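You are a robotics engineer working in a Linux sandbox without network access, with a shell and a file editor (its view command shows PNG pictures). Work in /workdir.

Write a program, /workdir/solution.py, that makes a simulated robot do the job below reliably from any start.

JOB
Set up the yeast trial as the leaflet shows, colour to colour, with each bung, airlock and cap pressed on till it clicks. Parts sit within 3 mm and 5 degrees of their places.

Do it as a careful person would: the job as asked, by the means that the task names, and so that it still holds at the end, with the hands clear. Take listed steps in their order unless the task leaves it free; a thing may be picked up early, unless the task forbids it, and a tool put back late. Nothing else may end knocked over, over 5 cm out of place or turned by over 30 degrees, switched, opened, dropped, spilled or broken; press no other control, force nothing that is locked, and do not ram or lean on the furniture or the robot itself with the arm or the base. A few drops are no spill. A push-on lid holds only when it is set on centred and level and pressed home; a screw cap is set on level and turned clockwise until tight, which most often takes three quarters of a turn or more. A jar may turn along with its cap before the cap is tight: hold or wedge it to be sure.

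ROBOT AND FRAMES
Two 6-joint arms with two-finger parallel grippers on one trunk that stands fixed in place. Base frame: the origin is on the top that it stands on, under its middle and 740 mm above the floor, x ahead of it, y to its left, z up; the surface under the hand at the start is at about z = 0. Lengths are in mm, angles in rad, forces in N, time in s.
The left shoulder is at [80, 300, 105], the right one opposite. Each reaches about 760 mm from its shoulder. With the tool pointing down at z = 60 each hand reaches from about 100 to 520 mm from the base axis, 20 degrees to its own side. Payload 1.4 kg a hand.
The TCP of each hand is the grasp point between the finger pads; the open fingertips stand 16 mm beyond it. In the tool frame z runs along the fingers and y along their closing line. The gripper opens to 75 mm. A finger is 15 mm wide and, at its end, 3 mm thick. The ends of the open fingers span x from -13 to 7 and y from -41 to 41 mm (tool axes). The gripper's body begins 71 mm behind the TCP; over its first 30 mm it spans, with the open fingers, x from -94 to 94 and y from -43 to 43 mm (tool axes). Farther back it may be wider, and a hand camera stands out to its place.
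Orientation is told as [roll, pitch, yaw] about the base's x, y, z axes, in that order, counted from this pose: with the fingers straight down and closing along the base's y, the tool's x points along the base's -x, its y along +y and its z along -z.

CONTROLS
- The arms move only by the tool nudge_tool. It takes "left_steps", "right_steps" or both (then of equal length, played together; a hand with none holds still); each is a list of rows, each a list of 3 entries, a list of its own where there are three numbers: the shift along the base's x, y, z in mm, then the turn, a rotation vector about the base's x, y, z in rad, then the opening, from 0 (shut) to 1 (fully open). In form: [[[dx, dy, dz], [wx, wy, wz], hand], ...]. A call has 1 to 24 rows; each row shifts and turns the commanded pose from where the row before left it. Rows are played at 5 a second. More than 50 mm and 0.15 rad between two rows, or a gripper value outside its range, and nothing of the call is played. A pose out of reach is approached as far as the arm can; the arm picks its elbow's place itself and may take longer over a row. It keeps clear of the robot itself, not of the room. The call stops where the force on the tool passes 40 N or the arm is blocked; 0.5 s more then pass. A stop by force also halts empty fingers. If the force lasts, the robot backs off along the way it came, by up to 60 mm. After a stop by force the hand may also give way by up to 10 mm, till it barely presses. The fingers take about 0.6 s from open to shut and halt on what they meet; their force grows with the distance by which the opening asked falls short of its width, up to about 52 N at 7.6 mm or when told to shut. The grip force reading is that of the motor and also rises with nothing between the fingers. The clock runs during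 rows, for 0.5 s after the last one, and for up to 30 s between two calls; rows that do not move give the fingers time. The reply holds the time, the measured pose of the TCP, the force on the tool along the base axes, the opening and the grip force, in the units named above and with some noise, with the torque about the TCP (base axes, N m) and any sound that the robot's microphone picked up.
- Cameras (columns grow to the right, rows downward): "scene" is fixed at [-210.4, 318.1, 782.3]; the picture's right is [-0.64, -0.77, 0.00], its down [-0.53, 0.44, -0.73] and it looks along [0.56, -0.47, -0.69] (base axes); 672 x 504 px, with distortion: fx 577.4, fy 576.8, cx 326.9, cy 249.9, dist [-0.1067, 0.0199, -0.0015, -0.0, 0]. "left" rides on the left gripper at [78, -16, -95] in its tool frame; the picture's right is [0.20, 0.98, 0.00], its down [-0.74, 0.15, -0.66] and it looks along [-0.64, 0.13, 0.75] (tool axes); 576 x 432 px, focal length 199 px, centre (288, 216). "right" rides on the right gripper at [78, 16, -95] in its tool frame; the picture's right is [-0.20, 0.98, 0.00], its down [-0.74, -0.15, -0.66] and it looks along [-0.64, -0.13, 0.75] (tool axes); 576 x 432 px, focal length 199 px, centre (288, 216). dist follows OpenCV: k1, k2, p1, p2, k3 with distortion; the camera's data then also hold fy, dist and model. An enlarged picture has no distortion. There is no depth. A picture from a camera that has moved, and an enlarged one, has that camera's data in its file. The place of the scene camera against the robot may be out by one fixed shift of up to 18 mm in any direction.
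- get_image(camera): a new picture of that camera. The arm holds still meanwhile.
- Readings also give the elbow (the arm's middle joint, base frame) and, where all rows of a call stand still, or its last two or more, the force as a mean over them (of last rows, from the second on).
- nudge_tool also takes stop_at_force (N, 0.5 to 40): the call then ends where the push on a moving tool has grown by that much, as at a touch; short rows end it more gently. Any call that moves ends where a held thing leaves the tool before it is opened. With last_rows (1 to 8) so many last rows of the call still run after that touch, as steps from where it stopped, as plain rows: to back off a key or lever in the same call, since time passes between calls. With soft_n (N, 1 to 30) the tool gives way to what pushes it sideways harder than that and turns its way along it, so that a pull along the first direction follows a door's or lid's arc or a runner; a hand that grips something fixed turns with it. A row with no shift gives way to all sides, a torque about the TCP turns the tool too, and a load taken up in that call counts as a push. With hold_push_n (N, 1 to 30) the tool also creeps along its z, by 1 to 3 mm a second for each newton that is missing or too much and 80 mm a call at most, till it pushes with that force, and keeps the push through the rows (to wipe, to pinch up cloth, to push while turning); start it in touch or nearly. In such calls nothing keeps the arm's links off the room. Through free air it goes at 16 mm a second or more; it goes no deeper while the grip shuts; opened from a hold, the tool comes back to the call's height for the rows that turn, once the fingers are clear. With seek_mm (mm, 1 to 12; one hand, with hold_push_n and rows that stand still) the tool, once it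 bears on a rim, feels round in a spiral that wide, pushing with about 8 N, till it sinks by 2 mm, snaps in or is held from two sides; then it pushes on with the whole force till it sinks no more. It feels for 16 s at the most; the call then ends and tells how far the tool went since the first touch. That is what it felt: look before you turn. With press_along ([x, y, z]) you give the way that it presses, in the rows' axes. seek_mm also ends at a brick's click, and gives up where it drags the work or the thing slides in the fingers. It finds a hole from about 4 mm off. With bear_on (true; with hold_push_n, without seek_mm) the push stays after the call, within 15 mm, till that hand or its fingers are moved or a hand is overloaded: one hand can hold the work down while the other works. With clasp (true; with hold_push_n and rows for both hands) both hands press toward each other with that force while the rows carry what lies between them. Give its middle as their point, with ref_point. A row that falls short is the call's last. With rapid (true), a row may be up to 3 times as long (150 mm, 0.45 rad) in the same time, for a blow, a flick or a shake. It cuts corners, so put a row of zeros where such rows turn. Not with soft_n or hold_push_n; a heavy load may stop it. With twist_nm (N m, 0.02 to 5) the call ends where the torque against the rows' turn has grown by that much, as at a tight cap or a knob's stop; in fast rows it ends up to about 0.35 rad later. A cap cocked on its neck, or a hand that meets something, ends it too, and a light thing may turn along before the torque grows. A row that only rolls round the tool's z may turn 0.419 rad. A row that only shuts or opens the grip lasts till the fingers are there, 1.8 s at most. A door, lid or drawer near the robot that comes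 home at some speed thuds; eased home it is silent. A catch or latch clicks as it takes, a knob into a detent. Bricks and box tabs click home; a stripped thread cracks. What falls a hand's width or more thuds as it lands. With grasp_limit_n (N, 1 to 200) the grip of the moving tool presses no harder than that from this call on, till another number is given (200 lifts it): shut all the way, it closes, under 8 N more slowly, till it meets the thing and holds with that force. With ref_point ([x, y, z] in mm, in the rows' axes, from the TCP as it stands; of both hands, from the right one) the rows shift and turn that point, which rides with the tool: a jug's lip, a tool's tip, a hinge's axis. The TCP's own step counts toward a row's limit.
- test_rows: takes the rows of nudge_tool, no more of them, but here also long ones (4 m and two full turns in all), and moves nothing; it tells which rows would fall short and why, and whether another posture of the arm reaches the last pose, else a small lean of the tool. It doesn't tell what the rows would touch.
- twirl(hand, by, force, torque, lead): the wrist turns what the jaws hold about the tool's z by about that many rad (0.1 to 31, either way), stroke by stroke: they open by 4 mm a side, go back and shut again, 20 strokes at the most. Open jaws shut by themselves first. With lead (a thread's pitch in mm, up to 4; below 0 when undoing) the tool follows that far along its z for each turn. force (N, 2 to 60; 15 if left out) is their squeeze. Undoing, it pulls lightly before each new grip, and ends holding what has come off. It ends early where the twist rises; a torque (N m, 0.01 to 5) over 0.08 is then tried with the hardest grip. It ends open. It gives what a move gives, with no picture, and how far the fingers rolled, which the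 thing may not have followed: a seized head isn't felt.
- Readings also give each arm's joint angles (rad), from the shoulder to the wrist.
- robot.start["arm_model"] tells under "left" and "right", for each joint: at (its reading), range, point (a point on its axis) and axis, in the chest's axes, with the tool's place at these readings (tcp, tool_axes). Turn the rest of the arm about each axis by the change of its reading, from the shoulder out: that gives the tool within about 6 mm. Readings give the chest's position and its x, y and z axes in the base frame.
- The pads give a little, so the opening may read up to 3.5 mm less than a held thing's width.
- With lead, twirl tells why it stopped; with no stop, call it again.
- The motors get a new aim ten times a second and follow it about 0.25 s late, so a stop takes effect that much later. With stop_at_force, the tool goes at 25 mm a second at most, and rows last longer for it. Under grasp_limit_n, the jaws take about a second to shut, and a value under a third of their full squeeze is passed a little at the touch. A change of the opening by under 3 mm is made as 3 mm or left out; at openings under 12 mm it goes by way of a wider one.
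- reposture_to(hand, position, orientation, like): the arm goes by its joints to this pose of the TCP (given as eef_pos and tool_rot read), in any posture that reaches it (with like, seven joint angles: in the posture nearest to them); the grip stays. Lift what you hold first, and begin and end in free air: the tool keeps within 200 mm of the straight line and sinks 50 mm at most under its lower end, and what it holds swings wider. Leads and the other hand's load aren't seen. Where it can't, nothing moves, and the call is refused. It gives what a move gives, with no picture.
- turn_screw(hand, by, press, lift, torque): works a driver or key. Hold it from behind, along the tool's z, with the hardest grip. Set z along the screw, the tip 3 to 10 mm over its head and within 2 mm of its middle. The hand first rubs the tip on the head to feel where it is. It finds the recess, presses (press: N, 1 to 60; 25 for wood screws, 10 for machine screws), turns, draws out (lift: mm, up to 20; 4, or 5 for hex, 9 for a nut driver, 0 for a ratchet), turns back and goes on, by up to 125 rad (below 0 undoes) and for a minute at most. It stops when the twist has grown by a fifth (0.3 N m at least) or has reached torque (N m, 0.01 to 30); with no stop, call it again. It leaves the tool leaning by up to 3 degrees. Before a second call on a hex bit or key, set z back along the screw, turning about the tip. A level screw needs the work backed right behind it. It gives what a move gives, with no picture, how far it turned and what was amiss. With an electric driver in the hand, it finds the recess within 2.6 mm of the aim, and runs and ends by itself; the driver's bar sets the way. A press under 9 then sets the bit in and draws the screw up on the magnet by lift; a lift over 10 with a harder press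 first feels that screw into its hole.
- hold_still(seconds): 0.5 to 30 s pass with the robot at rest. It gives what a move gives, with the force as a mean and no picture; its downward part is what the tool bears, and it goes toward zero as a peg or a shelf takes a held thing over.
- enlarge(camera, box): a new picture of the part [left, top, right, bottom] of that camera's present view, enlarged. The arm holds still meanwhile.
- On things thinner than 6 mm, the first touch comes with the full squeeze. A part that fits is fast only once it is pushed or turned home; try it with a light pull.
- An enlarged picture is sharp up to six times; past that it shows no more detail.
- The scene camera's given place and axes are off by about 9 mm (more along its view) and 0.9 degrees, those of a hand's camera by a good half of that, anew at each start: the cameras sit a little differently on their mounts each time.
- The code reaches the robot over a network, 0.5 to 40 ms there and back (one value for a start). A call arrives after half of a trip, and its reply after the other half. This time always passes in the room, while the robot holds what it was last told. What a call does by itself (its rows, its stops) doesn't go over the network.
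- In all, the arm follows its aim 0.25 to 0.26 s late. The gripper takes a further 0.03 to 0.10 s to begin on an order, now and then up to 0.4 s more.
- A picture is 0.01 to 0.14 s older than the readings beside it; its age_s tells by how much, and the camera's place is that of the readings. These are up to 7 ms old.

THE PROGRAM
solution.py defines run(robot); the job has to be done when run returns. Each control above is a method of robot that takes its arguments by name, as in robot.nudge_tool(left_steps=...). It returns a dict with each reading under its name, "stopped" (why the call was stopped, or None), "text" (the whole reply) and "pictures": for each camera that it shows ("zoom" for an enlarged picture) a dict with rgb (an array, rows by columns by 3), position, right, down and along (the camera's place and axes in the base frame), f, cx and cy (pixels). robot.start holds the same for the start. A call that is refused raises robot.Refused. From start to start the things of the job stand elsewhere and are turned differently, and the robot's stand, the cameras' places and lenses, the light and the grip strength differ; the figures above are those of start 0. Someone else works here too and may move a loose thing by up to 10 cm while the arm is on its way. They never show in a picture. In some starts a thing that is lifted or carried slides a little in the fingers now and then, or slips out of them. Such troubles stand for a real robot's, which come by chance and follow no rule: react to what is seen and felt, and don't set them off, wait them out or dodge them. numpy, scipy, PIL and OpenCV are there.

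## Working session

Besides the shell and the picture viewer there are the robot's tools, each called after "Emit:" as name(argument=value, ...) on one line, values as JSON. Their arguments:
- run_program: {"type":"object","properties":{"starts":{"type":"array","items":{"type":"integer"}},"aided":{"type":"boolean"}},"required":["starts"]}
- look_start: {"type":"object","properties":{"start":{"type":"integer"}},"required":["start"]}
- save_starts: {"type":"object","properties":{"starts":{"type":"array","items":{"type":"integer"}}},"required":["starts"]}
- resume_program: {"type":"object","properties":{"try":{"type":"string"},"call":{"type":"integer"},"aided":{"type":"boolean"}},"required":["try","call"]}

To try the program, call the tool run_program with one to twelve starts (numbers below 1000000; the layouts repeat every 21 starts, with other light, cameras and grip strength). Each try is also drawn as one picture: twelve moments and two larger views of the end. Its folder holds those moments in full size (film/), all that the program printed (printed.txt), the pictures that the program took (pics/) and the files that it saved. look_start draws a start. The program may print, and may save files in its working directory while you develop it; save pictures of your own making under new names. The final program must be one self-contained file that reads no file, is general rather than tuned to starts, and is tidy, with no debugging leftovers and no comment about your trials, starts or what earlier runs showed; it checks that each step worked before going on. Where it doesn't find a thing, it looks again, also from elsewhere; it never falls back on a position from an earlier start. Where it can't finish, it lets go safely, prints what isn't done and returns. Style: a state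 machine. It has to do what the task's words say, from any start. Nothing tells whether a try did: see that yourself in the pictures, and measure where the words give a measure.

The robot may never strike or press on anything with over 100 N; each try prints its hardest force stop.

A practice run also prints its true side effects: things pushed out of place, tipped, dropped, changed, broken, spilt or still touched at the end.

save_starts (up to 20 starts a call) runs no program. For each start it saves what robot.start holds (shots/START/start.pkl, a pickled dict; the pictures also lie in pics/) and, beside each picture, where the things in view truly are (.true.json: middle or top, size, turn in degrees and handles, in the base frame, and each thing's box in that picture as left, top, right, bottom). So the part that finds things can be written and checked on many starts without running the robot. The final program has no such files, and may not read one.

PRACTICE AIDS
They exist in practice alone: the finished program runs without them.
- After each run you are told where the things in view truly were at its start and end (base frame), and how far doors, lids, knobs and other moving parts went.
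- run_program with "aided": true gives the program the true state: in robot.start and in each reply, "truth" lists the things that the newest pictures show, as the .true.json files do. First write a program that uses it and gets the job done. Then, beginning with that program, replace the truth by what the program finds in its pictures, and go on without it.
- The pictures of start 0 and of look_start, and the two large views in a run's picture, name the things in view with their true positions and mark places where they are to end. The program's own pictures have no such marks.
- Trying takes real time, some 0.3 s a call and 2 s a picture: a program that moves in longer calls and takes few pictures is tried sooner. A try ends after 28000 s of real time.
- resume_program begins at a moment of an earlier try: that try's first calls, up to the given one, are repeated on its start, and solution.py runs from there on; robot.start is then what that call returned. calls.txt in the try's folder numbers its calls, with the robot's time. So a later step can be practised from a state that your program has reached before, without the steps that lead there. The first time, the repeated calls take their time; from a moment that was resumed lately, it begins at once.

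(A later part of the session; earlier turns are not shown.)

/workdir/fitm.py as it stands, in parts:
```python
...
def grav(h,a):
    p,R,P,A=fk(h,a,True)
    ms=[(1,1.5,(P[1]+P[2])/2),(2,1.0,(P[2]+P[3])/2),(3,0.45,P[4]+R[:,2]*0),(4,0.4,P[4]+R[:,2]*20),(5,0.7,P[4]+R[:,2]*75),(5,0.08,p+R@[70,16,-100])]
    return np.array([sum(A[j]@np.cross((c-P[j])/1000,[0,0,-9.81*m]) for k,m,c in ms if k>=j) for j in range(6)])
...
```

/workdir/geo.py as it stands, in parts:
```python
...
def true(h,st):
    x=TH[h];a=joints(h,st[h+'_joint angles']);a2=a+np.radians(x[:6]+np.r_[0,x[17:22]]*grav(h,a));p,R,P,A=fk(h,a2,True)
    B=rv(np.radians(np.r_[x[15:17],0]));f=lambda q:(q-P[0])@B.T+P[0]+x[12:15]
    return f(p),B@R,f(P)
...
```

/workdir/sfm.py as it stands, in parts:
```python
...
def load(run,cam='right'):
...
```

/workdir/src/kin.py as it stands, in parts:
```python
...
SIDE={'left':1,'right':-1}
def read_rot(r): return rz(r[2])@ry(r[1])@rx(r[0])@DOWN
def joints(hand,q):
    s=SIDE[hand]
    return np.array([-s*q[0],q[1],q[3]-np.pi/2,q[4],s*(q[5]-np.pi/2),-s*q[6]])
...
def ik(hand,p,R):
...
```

View /workdir/tmp/a.png

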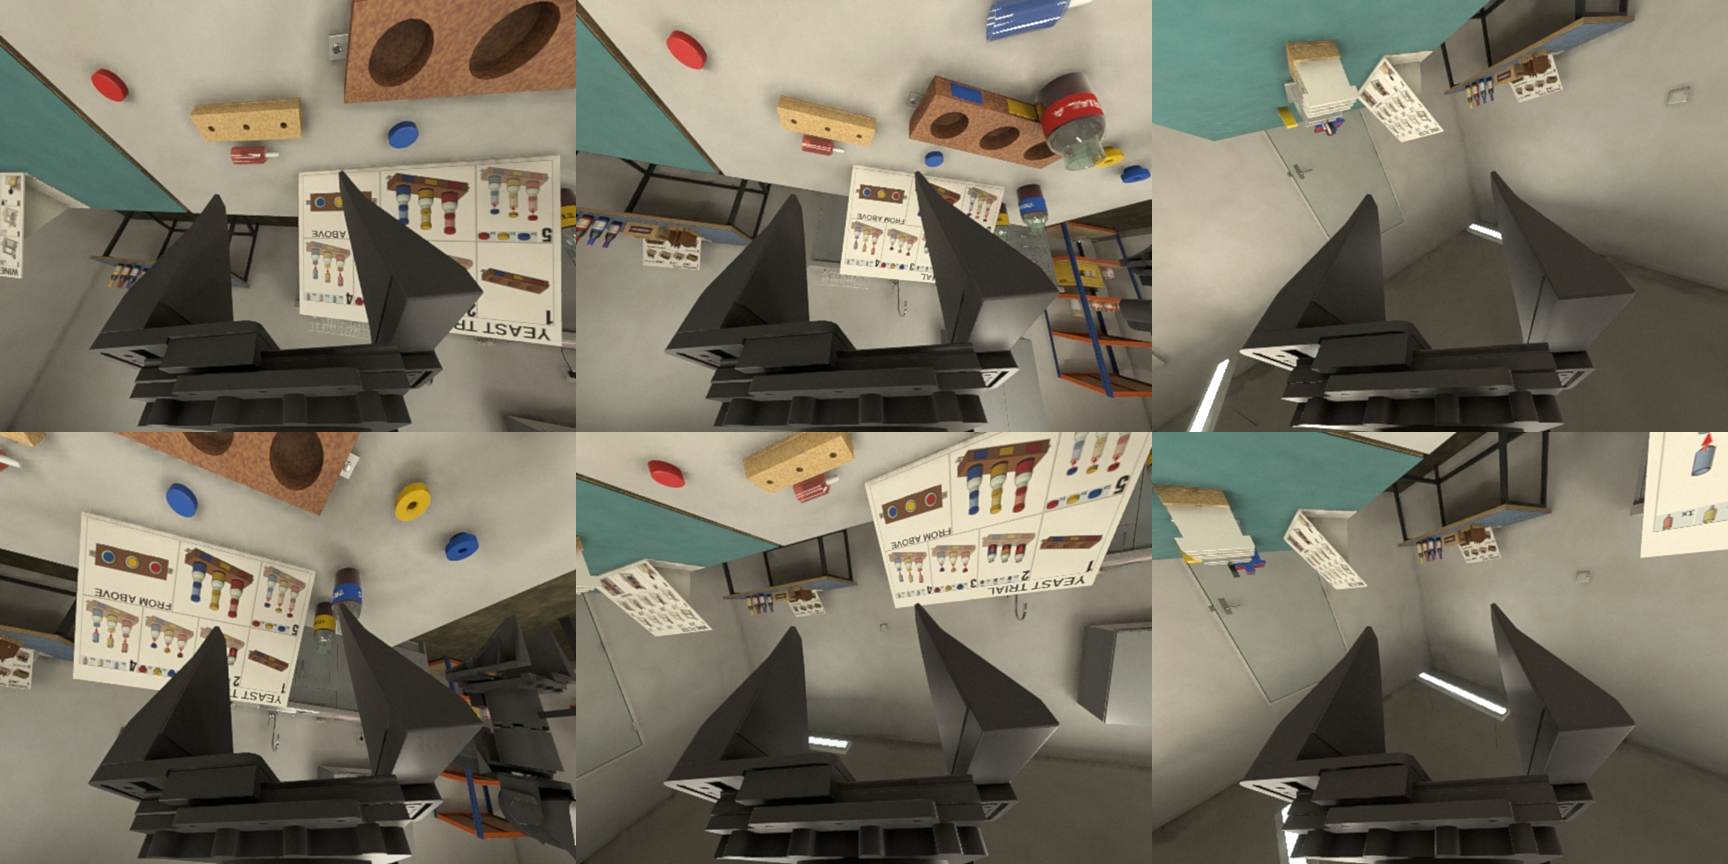

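View /workdir/tmp/b.png

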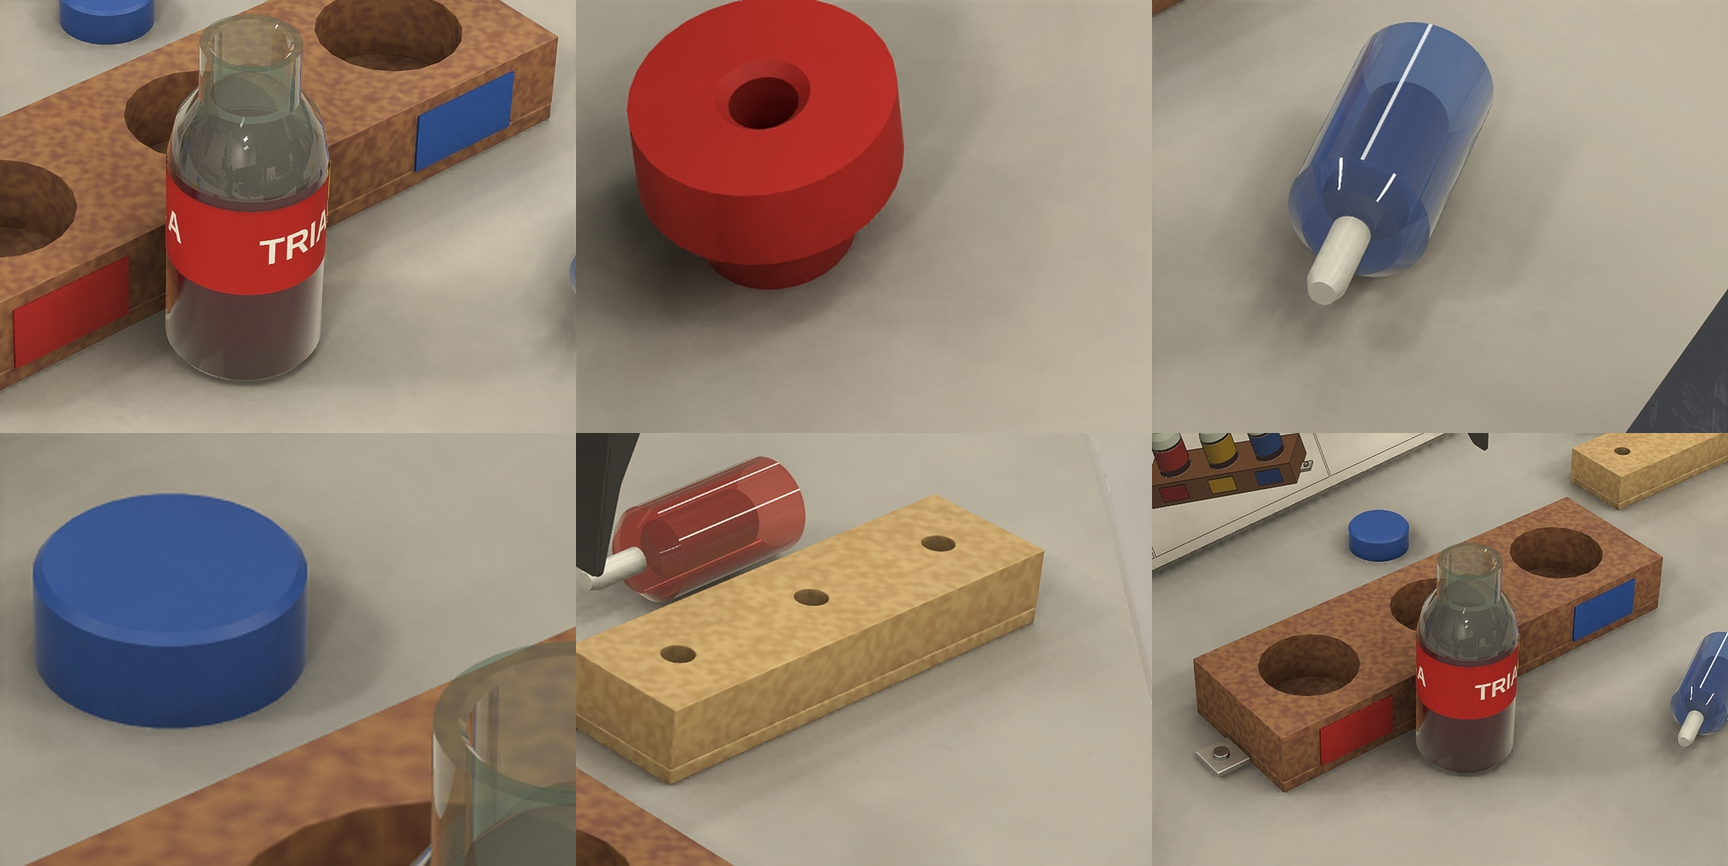

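```bash
cd /workdir && cat > tmp/fr.py <<'E'
from fitm import *
import glob
for run in ['runs/005_start2','runs/005_start14','runs/005_start17','runs/004_start0','runs/004_start21']:
    log=pickle.load(open(run+'/log.pkl','rb'))
    for h in ('right','left'):
        D=[];prev=None
        for l in log:
            if h+'_joint angles' not in l['r']: continue
            a=joints(h,l['r'][h+'_joint angles']);c=ik(h,*l['cmd'][h])
            if c is None: continue
            if prev is not None and abs(a-prev).max()>0.02 and abs(c-a).max()<0.05: D.append((np.degrees(c-a),np.degrees(a-prev),grav(h,a)))
            prev=a
        if len(D)<20: continue
        D=np.array(D);print(run,h,len(D))
        for j in range(6):
            m=abs(D[:,1,j])>1.5;A=np.c_[np.sign(D[m,1,j]),np.ones(m.sum()),D[m,2,j],np.sign(D[m,1,j])*abs(D[m,2,j])][:,:4 if j else 2];x=np.linalg.lstsq(A,D[m,0,j],rcond=None)[0]
            print('   J',j+1,m.sum(),x.round(3),'res',(D[m,0,j]-A@x).std().round(3),'raw',D[m,0,j].std().round(3))
E
OMP_NUM_THREADS=1 PYTHONPATH=. python3 tmp/fr.py; cat > tmp/lay.py <<'E'
import json,glob,pickle,sys,numpy as np
sys.path.insert(0,'src')
from kin import *
for s in range(20):
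    T={}
    for f in glob.glob(f'shots/{s}/pics/*.true.json'):
        for t in json.load(open(f))['things']: T[t['name']]=t
    o=f'{s:2d} '
    for k in ('trial bottle','bung','airlock','dust cap'):
        o+=k[-3:]+':'
        for c in ('red','yellow','blue'):
            t=T.get(c+' '+k)
            o+=('(%d,%d'%tuple(t['centre'][:2])+(',%d'%t['yaw'] if k=='airlock' else '')+')') if t else '(?)'
        o+=' '
    for k in ('airlock stand','leaflet'):
        t=T.get(k);o+=k[-3:]+':(%d,%d,%d) '%(*t['centre'][:2],t['yaw']) if t else '? '
    st=pickle.load(open(f'shots/{s}/start.pkl','rb'))
    print(o,np.round(st['left_eef_pos']).astype(int),np.round(st['right_eef_pos']).astype(int))
    M=[]
    for h in SIDE:
        c=st['pictures'][h];R=read_rot(st[h+'_tool_rot']);M.append(R.T@(np.array(c['position'])-st[h+'_eef_pos']))
    if s%5==0: print('      mounts',np.round(M,1).tolist())
E
python3 tmp/lay.py
```

```text
runs/005_start2 right 54
   J 1 52 [ 0.08 -0.14] res 0.295 raw 0.305
   J 2 53 [ 0.2  -0.11  0.02 -0.02] res 0.182 raw 0.232
   J 3 50 [-1.05  0.82 -0.1   0.21] res 0.318 raw 0.361
   J 4 52 [-0.02  0.15 -0.45  0.35] res 0.465 raw 0.629
   J 5 51 [ 0.25  0.14 -0.03  1.31] res 0.368 raw 0.572
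   J 6 50 [ 0.4  -0.39 -8.87  8.78] res 0.4 raw 0.641
runs/005_start2 left 53
   J 1 47 [ 0.07 -0.57] res 0.677 raw 0.681
   J 2 52 [ 0.08  0.14 -0.01 -0.  ] res 0.443 raw 0.448
   J 3 51 [ 0.82 -1.84  0.29 -0.12] res 0.443 raw 0.478
   J 4 51 [-0.03  0.63 -0.56  0.41] res 0.547 raw 0.785
   J 5 46 [ 0.47  0.28 -1.01 -0.59] res 0.63 raw 0.792
   J 6 47 [  0.44  -0.58 -15.67  -4.68] res 0.558 raw 0.728
runs/005_start14 right 54
   J 1 50 [ 0.12 -0.17] res 0.319 raw 0.341
   J 2 51 [ 0.05 -0.15  0.    0.  ] res 0.349 raw 0.355
   J 3 51 [-0.04 -0.37  0.07  0.01] res 0.4 raw 0.405
   J 4 49 [ 0.48  0.24 -0.11 -0.07] res 0.657 raw 0.797
   J 5 50 [ 0.46  0.04 -0.47  0.93] res 0.304 raw 0.713
   J 6 52 [ 0.58 -0.12 -0.11 -0.14] res 0.5 raw 0.768
runs/005_start14 left 53
   J 1 50 [-0.06  0.09] res 0.359 raw 0.364
   J 2 52 [-0.1   0.04 -0.01  0.07] res 0.282 raw 0.382
   J 3 52 [ 0.17  1.49 -0.27  0.02] res 0.488 raw 0.548
   J 4 50 [ 0.32 -0.42  0.7   0.41] res 0.672 raw 0.847
   J 5 48 [ 0.27 -0.14 -0.89 -0.14] res 0.363 raw 0.51
   J 6 49 [ 0.49  0.24 -4.84 -1.6 ] res 0.522 raw 0.71
runs/005_start17 right 53
   J 1 52 [0.07 0.42] res 0.462 raw 0.467
   J 2 51 [ 0.22  0.25  0.   -0.02] res 0.456 raw 0.476
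   J 3 52 [ 0.86 -2.66  0.44 -0.12] res 0.566 raw 0.636
   J 4 50 [ 0.51  0.17 -0.17  0.23] res 0.465 raw 0.901
   J 5 49 [ 0.36 -0.15 -0.4   1.07] res 0.546 raw 0.782
   J 6 51 [ 0.38  0.34  3.33 -0.36] res 0.553 raw 0.67
runs/005_start17 left 53
   J 1 47 [-0.05 -0.11] res 0.493 raw 0.495
   J 2 51 [0.15 0.31 0.01 0.01] res 0.356 raw 0.432
   J 3 50 [ 0.21  1.68 -0.27  0.  ] res 0.509 raw 0.565
   J 4 48 [ 0.33 -0.47  0.05  0.21] res 0.504 raw 0.725
   J 5 46 [0.31 0.06 0.56 1.02] res 0.457 raw 0.611
   J 6 50 [ 0.45 -0.17 -0.38  5.75] res 0.49 raw 0.706
runs/004_start0 right 70
   J 1 67 [-0.02 -0.4 ] res 0.395 raw 0.395
   J 2 68 [0.1  0.07 0.03 0.01] res 0.293 raw 0.348
   J 3 66 [-2.14 -0.28  0.03  0.42] res 0.486 raw 0.568
   J 4 66 [ 0.28  0.55 -0.59  0.19] res 0.493 raw 0.778
   J 5 69 [0.31 0.42 0.84 1.82] res 0.343 raw 0.6
   J 6 65 [ 0.49 -0.44 -1.11 -3.34] res 0.486 raw 0.662
runs/004_start21 right 70
   J 1 68 [-0.11 -0.47] res 0.539 raw 0.551
   J 2 69 [0.11 0.08 0.02 0.  ] res 0.4 raw 0.43
   J 3 65 [-1.59  1.26 -0.24  0.32] res 0.621 raw 0.649
   J 4 67 [-0.06  0.48 -0.44  0.43] res 0.568 raw 0.722
   J 5 69 [ 0.2   0.43 -0.24  1.12] res 0.434 raw 0.593
   J 6 65 [ 0.26 -0.44  3.25  6.68] res 0.55 raw 0.655
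 0 tle:(459,-103)(185,-106)(488,103) ung:(247,100)(656,113)(485,15) ock:(212,-272,-2)(251,-398,-98)(125,-527,-154) cap:(480,-287)(516,-564)(?) and:(450,-490,-90) let:(657,-184,-84)  [400 296 130] [ 400 -297  131]
      mounts [[77.4, -15.6, -94.8], [77.7, 16.0, -96.0]]
 1 tle:(516,386)(497,33)(170,42) ung:(423,197)(320,320)(241,343) ock:(379,-209,-94)(226,-321,173)(372,-285,-60) cap:(217,-69)(492,-137)(578,-441) and:(450,-290,-90) let:(650,-23,-90)  [400 296 130] [ 400 -297  131]
 2 tle:(456,-10)(250,-185)(214,-46) ung:(326,342)(151,36)(456,152) ock:(196,-400,-99)(517,-249,-86)(489,-135,29) cap:(574,-419)(341,-312)(317,-436) and:(450,-390,-90) let:(676,-121,-90)  [400 297 122] [ 399 -297  131]
 3 tle:(417,229)(455,90)(488,-45) ung:(379,82)(279,16)(267,104) ock:(326,-544,-5)(239,-278,-39)(457,-283,110) cap:(?)(263,-128)(501,-165) and:(450,-490,-90) let:(658,-305,-87)  [400 297 124] [ 400 -297  131]
 4 tle:(473,71)(?)(587,127) ung:(280,86)(260,-303)(507,-153) ock:(358,-511,-36)(264,-406,-106)(482,-318,-34) cap:(592,-502)(380,-407)(218,-608) and:(450,-490,-90) let:(674,-200,-90)  [400 296 130] [ 399 -297  131]
 5 tle:(242,81)(276,-174)(494,-267) ung:(506,-44)(532,193)(414,66) ock:(382,-431,-131)(266,-626,3)(239,-410,16) cap:(306,-539)(543,-469)(194,-213) and:(450,-490,-90) ?  [399 297 120] [ 269 -462  131]
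      mounts [[77.5, -16.7, -95.1], [77.5, 15.4, -96.2]]
 6 tle:(380,233)(489,-40)(285,-210) ung:(293,156)(268,53)(168,24) ock:(472,-157,-73)(476,-230,132)(349,-634,-65) cap:(443,-360)(509,-306)(300,-445) and:(450,-490,-90) let:(666,-93,-85)  [400 299 116] [ 400 -297  131]
 7 tle:(283,92)(577,169)(478,-13) ung:(583,81)(255,-175)(422,110) ock:(224,-328,-113)(161,-453,-104)(360,-480,-128) cap:(498,-630)(269,-365)(534,-504) and:(450,-490,-90) let:(671,-238,-89)  [400 297 127] [ 400 -297  130]
 8 tle:(164,26)(-3,165)(357,-39) ung:(?)(?)(333,226) ock:(498,200,139)(716,-58,124)(415,-131,-22) cap:(755,243)(473,-41)(572,-34) and:(690,150,0) let:(403,374,1)  [389 218 131] [ 399 -297  130]
 9 tle:(381,-60)(182,54)(286,25) ung:(312,190)(62,93)(225,-174) ock:(469,-102,123)(282,-446,62)(442,-161,-24) cap:(366,-349)(270,-269)(561,-507) and:(594,-311,-45) let:(550,27,-48)  [400 296 131] [ 399 -297  131]
10 tle:(491,-70)(407,65)(209,-161) ung:(363,197)(511,-150)(484,60) ock:(302,-344,115)(397,-663,85)(536,-469,-107) cap:(309,-559)(201,-243)(165,-376) and:(450,-490,-90) ?  [400 297 129] [ 249 -483  132]
      mounts [[77.8, -16.5, -95.2], [78.3, 15.3, -95.8]]
11 tle:(411,103)(214,-253)(276,204) ung:(136,6)(388,-290)(194,138) ock:(491,-28,167)(563,-135,111)(757,-342,-155) cap:(285,-198)(607,-67)(605,-311) and:(665,-240,-45) let:(618,123,-45)  [309 296 130] [ 400 -296  130]
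12 tle:(331,31)(480,-86)(304,136) ung:(254,-40)(251,-356)(190,57) ock:(343,-649,17)(365,-438,46)(173,-524,-59) cap:(471,-287)(532,-444)(460,-348) and:(450,-490,-90) let:(650,-168,-91)  [400 297 134] [ 399 -297  130]
13 tle:(274,360)(60,112)(366,48) ung:(192,-11)(331,-168)(376,253) ock:(738,-345,165)(453,-354,179)(493,-54,131) cap:(615,-350)(389,-283)(258,-263) and:(665,-240,-45) let:(650,28,-53)  [399 297 131] [ 399 -297  131]
14 tle:(296,-161)(655,77)(534,64) ung:(249,87)(368,51)(391,172) ock:(517,-496,91)(203,-571,147)(228,-286,118) cap:(383,-691)(111,-434)(492,-248) and:(450,-490,-90) let:(657,-204,-85)  [400 296 130] [ 400 -296  130]
15 tle:(382,121)(499,16)(90,95) ung:(485,-84)(250,108)(241,3) ock:(286,-535,-96)(315,-423,96)(522,-439,101) cap:(522,-316)(170,-329)(510,-230) and:(450,-490,-90) ?  [400 296 124] [ 257 -476  131]
      mounts [[77.5, -16.3, -95.1], [77.3, 15.6, -96.3]]
16 tle:(342,35)(495,-104)(399,141) ung:(231,-128)(214,76)(531,21) ock:(511,-320,72)(487,-196,-9)(531,-478,88) cap:(317,-533)(590,-504)(302,-207) and:(450,-490,-90) let:(674,-200,-90)  [399 296 118] [ 400 -297  131]
17 tle:(131,-61)(579,97)(368,166) ung:(232,38)(367,36)(79,133) ock:(280,-604,-176)(253,-433,-41)(435,-264,62) cap:(383,-652)(153,-538)(197,-175) and:(400,-490,-90) let:(629,-173,-89)  [399 296 121] [ 399 -296  131]
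18 tle:(127,-14)(476,-152)(143,-203) ung:(213,74)(226,-192)(594,-4) ock:(345,-417,-128)(375,-283,16)(401,-637,-16) cap:(156,-597)(238,-600)(?) and:(450,-490,-90) let:(623,-280,-90)  [399 296 131] [ 400 -297  131]
19 tle:(174,-89)(248,101)(331,-146) ung:(240,330)(48,87)(344,74) ock:(556,-289,136)(781,-328,6)(391,-242,37) cap:(704,-171)(457,-404)(356,-375) and:(665,-240,-45) let:(509,120,-42)  [295 375 134] [ 400 -297  130]
```

```bash
mkdir -p /workdir/m && cd /workdir && cat > m/a_head.py <<'E'
"""Set up the yeast trial: bottles into the rack, then bungs, airlocks and dust caps.

The hand cameras survey the table and calibrate both arms. A state machine then takes the
parts one at a time: it plans a grasp, looks, grips, looks again, sets the part on its seat,
presses it home and checks the result.
"""
import itertools
from collections import Counter
from dataclasses import dataclass, field

import cv2
import numpy as np
from scipy import sparse
from scipy.sparse.csgraph import connected_components
from scipy.spatial.distance import cdist
from scipy.spatial.transform import Rotation

DEG = np.pi / 180
UP = np.array([0.0, 0.0, 1.0])


class Trouble(Exception):
    """A step did not go as it should."""


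# ---------------------------------------------------------------- rigid motions

def shift(*xyz):
    pose = np.eye(4)
    pose[:3, 3] = np.ravel(xyz)
    return pose


def turn(axis, angle):
    """Turns about axis 0, 1 or 2, for one angle or an array of them."""
    angle = np.asarray(angle, float)
    pose = np.tile(np.eye(4), angle.shape + (1, 1))
    i, j = (axis + 1) % 3, (axis + 2) % 3
    pose[..., i, i] = pose[..., j, j] = np.cos(angle)
    pose[..., j, i], pose[..., i, j] = np.sin(angle), -np.sin(angle)
    return pose


def motion(step):
    """The pose of a shift step[:3] and a rotation vector step[3:]."""
    pose = shift(step[:3])
    pose[:3, :3] = Rotation.from_rotvec(step[3:]).as_matrix()
    return pose


def moved(pose, step):
    """The pose shifted, and turned about its own origin, along the base's axes."""
    result = motion(step)
    result[:3, :3] = result[:3, :3] @ pose[:3, :3]
    result[:3, 3] += pose[:3, 3]
    return result


def difference(start, end):
    """The step that moved() needs to get from start to end."""
    rotation = end[..., :3, :3] @ np.swapaxes(start[..., :3, :3], -1, -2)
    return np.concatenate([end[..., :3, 3] - start[..., :3, 3],
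                           Rotation.from_matrix(rotation).as_rotvec()], -1)


def apply(pose, points):
    return points @ np.swapaxes(pose[..., :3, :3], -1, -2) + pose[..., None, :3, 3]


def inverse(pose):
    return np.linalg.inv(pose)


def length(vectors):
    return np.linalg.norm(vectors, axis=-1)


def unit(vectors):
    return vectors / np.maximum(length(vectors), 1e-9)[..., None]


def upended(axis):
    """A rotation that takes z to the given direction."""
    return turn(2, np.arctan2(axis[1], axis[0])) @ turn(1, np.arccos(np.clip(axis[2], -1, 1)))


def lean(pose):
    """The angle between a pose's z and the vertical."""
    return np.arccos(np.clip(pose[..., 2, 2], -1, 1))

E
cat > m/b_arm.py <<'E'

# ---------------------------------------------------------------- the arms

LOWER = np.array([-2.58, -1.536, -1.25, -1.536, -1.536, -2.059])
UPPER = np.array([2.58, 2.059, 1.4835, 1.536, 1.536, 2.059])
JOINT_AXES = (2, 1, 1, 1, 2, 0)
JOINT_PLACES = [shift(p) for p in
                ((0, 0, 0), (20, 0, 0), (0, 0, 264), (245, 0, 60), (74, 0, 0), (0, 0, 0))]
FLANGE = shift(166.25, 0, -44) @ turn(1, np.pi / 2)
FINGERS_DOWN = turn(1, np.pi)
MASSES = ((1, 1.5, (0, 0, 132)), (2, 1.0, (122, 0, 30)), (3, 0.45, (74, 0, 0)),
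          (4, 0.4, (20, 0, 0)), (5, 0.78, (74, 0, -12)))
OPEN = 75.0

# How a real arm differs from its readings: usual value and spread of each parameter.
OFFSETS, STAND, MOUNT, SOFTNESS, PLAY = (slice(0, 6), slice(6, 12), slice(12, 18),
                                         slice(18, 24), 24)
FLAW_USUAL = np.r_[np.array([0, 0, -0.6, 1.3, 0, 0]) * DEG, 5, 1.5, -4, -0.15 * DEG, -1.2 * DEG, 0,
                   np.zeros(6), np.array([0, 0.045, 0.11, 0.15, 0.7, 0.7]) * DEG, 0.25 * DEG]
FLAW_SPREAD = np.r_[np.array([0.7, 0.8, 0.8, 2.5, 2, 3]) * DEG, 7, 4, 2, 0.3 * DEG, 0.5 * DEG, 1e-5,
                    6, 6, 6, np.full(3, 0.5 * DEG),
                    np.array([1e-3, 0.02, 0.05, 0.15, 0.3, 0.3]) * DEG, 0.1 * DEG]


def chain(angles):
    """The frames of the six links and of the tool, in the frame of the arm's foot."""
    frames, frame = [], np.eye(4)
    for joint, (axis, place) in enumerate(zip(JOINT_AXES, JOINT_PLACES)):
        frame = frame @ place @ turn(axis, angles[..., joint])
        frames.append(frame)
    return np.stack(frames + [frame @ FLANGE], -3)


def unchain(tool):
    """The joint angles for tool poses in the frame of the arm's foot; NaN out of reach."""
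    wrist = tool @ inverse(FLANGE)
    x, y, z = (wrist[..., k, 3] for k in range(3))
    swing = np.arctan2(y, x)
    m = turn(2, -swing) @ wrist
    pitch = np.arctan2(-m[..., 2, 0], m[..., 0, 0])
    out, up = np.hypot(x, y) - 20 - 74 * np.cos(pitch), z + 74 * np.sin(pitch)
    upper, fore, span = 264.0, np.hypot(245, 60), np.hypot(out, up)
    with np.errstate(invalid='ignore'):
        rise = np.arctan2(up, out) + np.arccos((upper**2 + span**2 - fore**2) / (2 * upper * span))
    shoulder = np.pi / 2 - rise
    elbow = (np.arctan2(60, 245) - shoulder
             - np.arctan2(up - upper * np.sin(rise), out - upper * np.cos(rise)))
    return np.stack([swing, shoulder, elbow, pitch - shoulder - elbow,
                     np.arcsin(np.clip(m[..., 1, 0], -1, 1)),
                     np.arctan2(-m[..., 1, 2], m[..., 1, 1])], -1)


def joint_torques(frames, point, force):
    """The torques (N m) that a force at a point puts on the six joints."""
    axes = np.stack([frames[..., j, :3, axis] for j, axis in enumerate(JOINT_AXES)], -2)
    levers = point[..., None, :] - frames[..., :6, :3, 3]
    return (axes * np.cross(levers, force)).sum(-1) / 1000


def weight_torques(angles):
    frames = chain(angles)
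    return sum(joint_torques(frames, (frames[..., link, :, :] @ np.r_[centre, 1])[..., :3],
                             -9.81 * mass * UP) * (np.arange(6) <= link)
               for link, mass, centre in MASSES)


def leeway(angles):
    """How far the nearest joint is from its stop; negative out of reach."""
    return np.nan_to_num(np.minimum(angles - LOWER, UPPER - angles).min(-1), nan=-1.0)


def row_of_balls(start, end, radius, count):
    return [(*p, radius) for p in np.linspace(start, end, count)]


def finger_balls():
    """Balls (x, y, z, r) that fill one finger whose pad lies in the plane y = 0."""
    balls = []
    for z in (14.5, 9, 3, -4, -12, -21, -31, -42, -55):
        back = np.interp(z, (-50, -43, -30, -7, 16), (-95, -68, -48, -25, -5))
        r = np.interp(z, (-52, -30, -10, 16), (24, 14, 7, 3)) / 2
        count = int((7 - back) / (6 + r)) + 2
        balls += row_of_balls((back + r, r, z), (7 - r, r, z), r, count)
    return np.array(balls)


FINGER = finger_balls()
PALM = np.array([ball for y in (-33, -11, 11, 33)
                 for ball in row_of_balls((-86, y, -75), (-4, y, -75), 13, 5)]
                + row_of_balls((-44, 0, -100), (-44, 0, -180), 31, 4) + [(-83, 0, -96, 18)])
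LINKS = {1: np.array(row_of_balls((0, 0, 60), (0, 0, 264), 42, 5)),
         2: np.array(row_of_balls((0, 0, 0), (60, 0, 60), 44, 2)
                     + row_of_balls((100, 0, 60), (210, 0, 60), 33, 4) + [(245, 0, 60, 42)]),
         3: np.array([(10, 0, 45, 34), (45, 0, 65, 34), (74, 0, 55, 35), (74, 0, 85, 35)])}


class Arm:
    """One arm: its calibrated model and what is known of its present state."""

    def __init__(self, name, start):
        self.name, self.side = name, 1 if name == 'left' else -1
        self.foot = shift(60, 300 * self.side, 105)
        self.flaws = FLAW_USUAL.copy()
        self.level = np.eye(4)
        self.white = np.ones(3)
        self.held = self.grasp = None
        self.update(start)
        self.aim, self.opening = self.reading, OPEN
        self.mount = inverse(self.reading) @ camera_pose(start['pictures'][name])

    def update(self, reply):
        roll, pitch, yaw = reply[self.name + '_tool_rot']
        self.reading = (shift(reply[self.name + '_eef_pos']) @ turn(2, yaw) @ turn(1, pitch)
                        @ turn(0, roll) @ FINGERS_DOWN)
        self.angles = self.motor_angles(self.reading)
        self.width = reply[self.name + '_grip_width']
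        self.force = np.array(reply.get(self.name + '_mean force', reply[self.name + '_ft_force']))

    def motor_angles(self, reading):
        return unchain(inverse(self.foot) @ reading)

    def motor_pose(self, angles):
        return self.foot @ chain(angles)[..., 6, :, :]

    def stand(self, flaws):
        return self.level @ self.foot @ motion(flaws[STAND])

    @staticmethod
    def sag(angles, flaws):
        torques = weight_torques(angles)
        sag = flaws[OFFSETS] + flaws[SOFTNESS] * torques
        sag[..., 1] += flaws[PLAY] * np.tanh(torques[..., 1] / 0.4)
        return sag

    def frames(self, angles, flaws=None):
        """The true frames of the links and the tool at these motor angles."""
        flaws = self.flaws if flaws is None else flaws
        return self.stand(flaws) @ chain(angles + self.sag(angles, flaws))

    def tool(self, angles=None):
        return self.frames(self.angles if angles is None else angles)[..., 6, :, :]

    def camera(self, angles, flaws=None):
        flaws = self.flaws if flaws is None else flaws
        return self.frames(angles, flaws)[..., 6, :, :] @ self.mount @ motion(flaws[MOUNT])

    def solve(self, tool):
        """The motor angles that bring the tool to these true poses."""
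        true = unchain(inverse(self.stand(self.flaws)) @ tool)
        return true - self.sag(true - self.sag(true, self.flaws), self.flaws)

    def hand_balls(self, opening):
        fingers = [(FINGER + (0, opening / 2, 0, 0)) * (1, side, 1, 1) for side in (1, -1)]
        camera = row_of_balls((0, 0, -120), (64, -14 * self.side, -118), 14, 4)
        return np.vstack([*fingers, PALM, camera, (84, -16 * self.side, -110, 22)])

    def balls(self, angles, opening):
        """Centres and radii of balls that fill the arm, from the shoulder to the hand."""
        frames = self.frames(angles)
        groups = {**LINKS, 6: self.hand_balls(opening)}
        centres = [apply(frames[..., link, :, :], group[:, :3]) for link, group in groups.items()]
        return np.concatenate(centres, -2), np.vstack(list(groups.values()))[:, 3]


def camera_pose(picture):
    pose = shift(picture['position'])
    axes = np.array([picture[key] for key in ('right', 'down', 'along')]).T
    pose[:3, :3] = Rotation.from_matrix(axes).as_matrix()
    return pose

E
cat > build.py <<'E'
"""build.py [final] extra...  -> solution.py (or lib.py)"""
import sys,glob,re
args=sys.argv[1:]
src=''.join(open(f).read() for f in sorted(glob.glob('/workdir/m/[a-y]_*.py')))
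open('/workdir/lib.py','w').write(src)
if args and args[0]=='final':
    src='\n'.join(l for l in src.split('\n') if not l.rstrip().endswith('# DEV')).rstrip()+'\n'
    open('/workdir/solution.py','w').write(src)
elif args:
    open('/workdir/solution.py','w').write(src+''.join(open(a).read() for a in args))
E
python3 build.py && cat > tmp/t1.py <<'E'
from lib import *
import pickle,glob,json,sys
sys.path.insert(0,'src');import kin,fitm
st=pickle.load(open('shots/0/start.pkl','rb'))
for h in ('left','right'):
    A=Arm(h,st);print(A.angles,kin.joints(h,st[h+'_joint angles']));q=np.array([.3,.4,.2,.5,.6,-.7])
    print(weight_torques(q),fitm.grav(h,q));print(A.solve(A.tool(q))-q, len(A.balls(q,75)[1]))
out=[]
for s in (0,5,19):
    st=pickle.load(open(f'shots/{s}/start.pkl','rb'));c=st['pictures']['scene'];img=cv2.resize(c['rgb'][...,::-1],None,fx=1.5,fy=1.5);img=(255*(img/255.)**.6).astype('u1')
    for h in ('left','right'):
        A=Arm(h,st);P,r=A.balls(A.angles,75);Y=apply(inverse(camera_pose(c)),P);u=Y[:,:2]/Y[:,2:];u=u*(1-.1067*(u*u).sum(1,keepdims=True))*c['f']+[c['cx'],c['cy']]
        for p,rr in zip(u,r/Y[:,2]*c['f']): cv2.circle(img,tuple((p*1.5).astype(int).tolist()),int(rr*1.5),(0,255,0),1)
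    out.append(img)
cv2.imwrite('tmp/a.png',np.hstack(out[:2]))
E
PYTHONPATH=. python3 tmp/t1.py
```

```text
Traceback (most recent call last):
  File "/workdir/tmp/t1.py", line 1, in <module>
    from lib import *
  File "/workdir/lib.py", line 11, in <module>
    import cv2
ModuleNotFoundError: No module named 'cv2'
```

View /workdir/tmp/a.png

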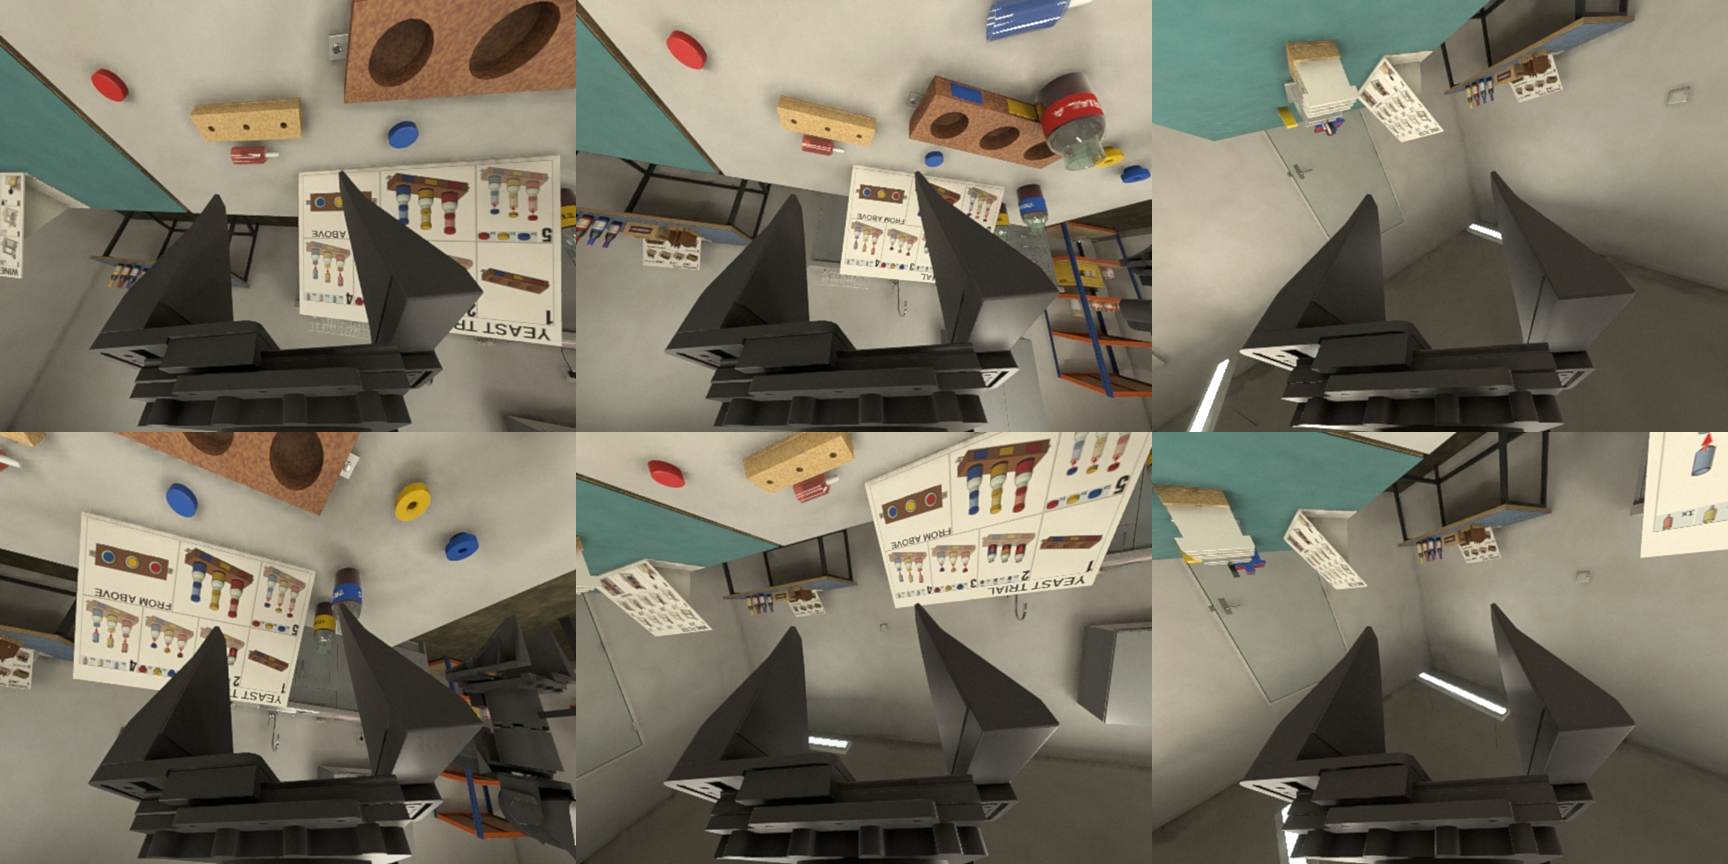

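```bash
cd /workdir && cat > py <<'E'
#!/bin/bash
cd /workdir && python3 build.py && OMP_NUM_THREADS=1 OPENBLAS_NUM_THREADS=1 PYTHONPATH=/workdir:/workdir/tmp:$PYTHONPATH python3 "$@"
E
chmod +x py && ./py tmp/t1.py
```

```text
[-0.01  0.43 -0.3   1.43 -0.01 -0.01] [-0.01  0.43 -0.29  1.43 -0.01 -0.01]
[ 0.    9.07  5.66  0.73 -0.28 -0.01] [ 0.    9.06  5.66  0.72 -0.29 -0.02]
[0. 0. 0. 0. 0. 0.] 138
[ 0.    0.44 -0.3   1.43  0.01  0.01] [ 0.    0.43 -0.3   1.43  0.01  0.01]
[ 0.    9.07  5.66  0.73 -0.28 -0.01] [ 0.    9.06  5.66  0.72 -0.29 -0.02]
[0. 0. 0. 0. 0. 0.] 138
```

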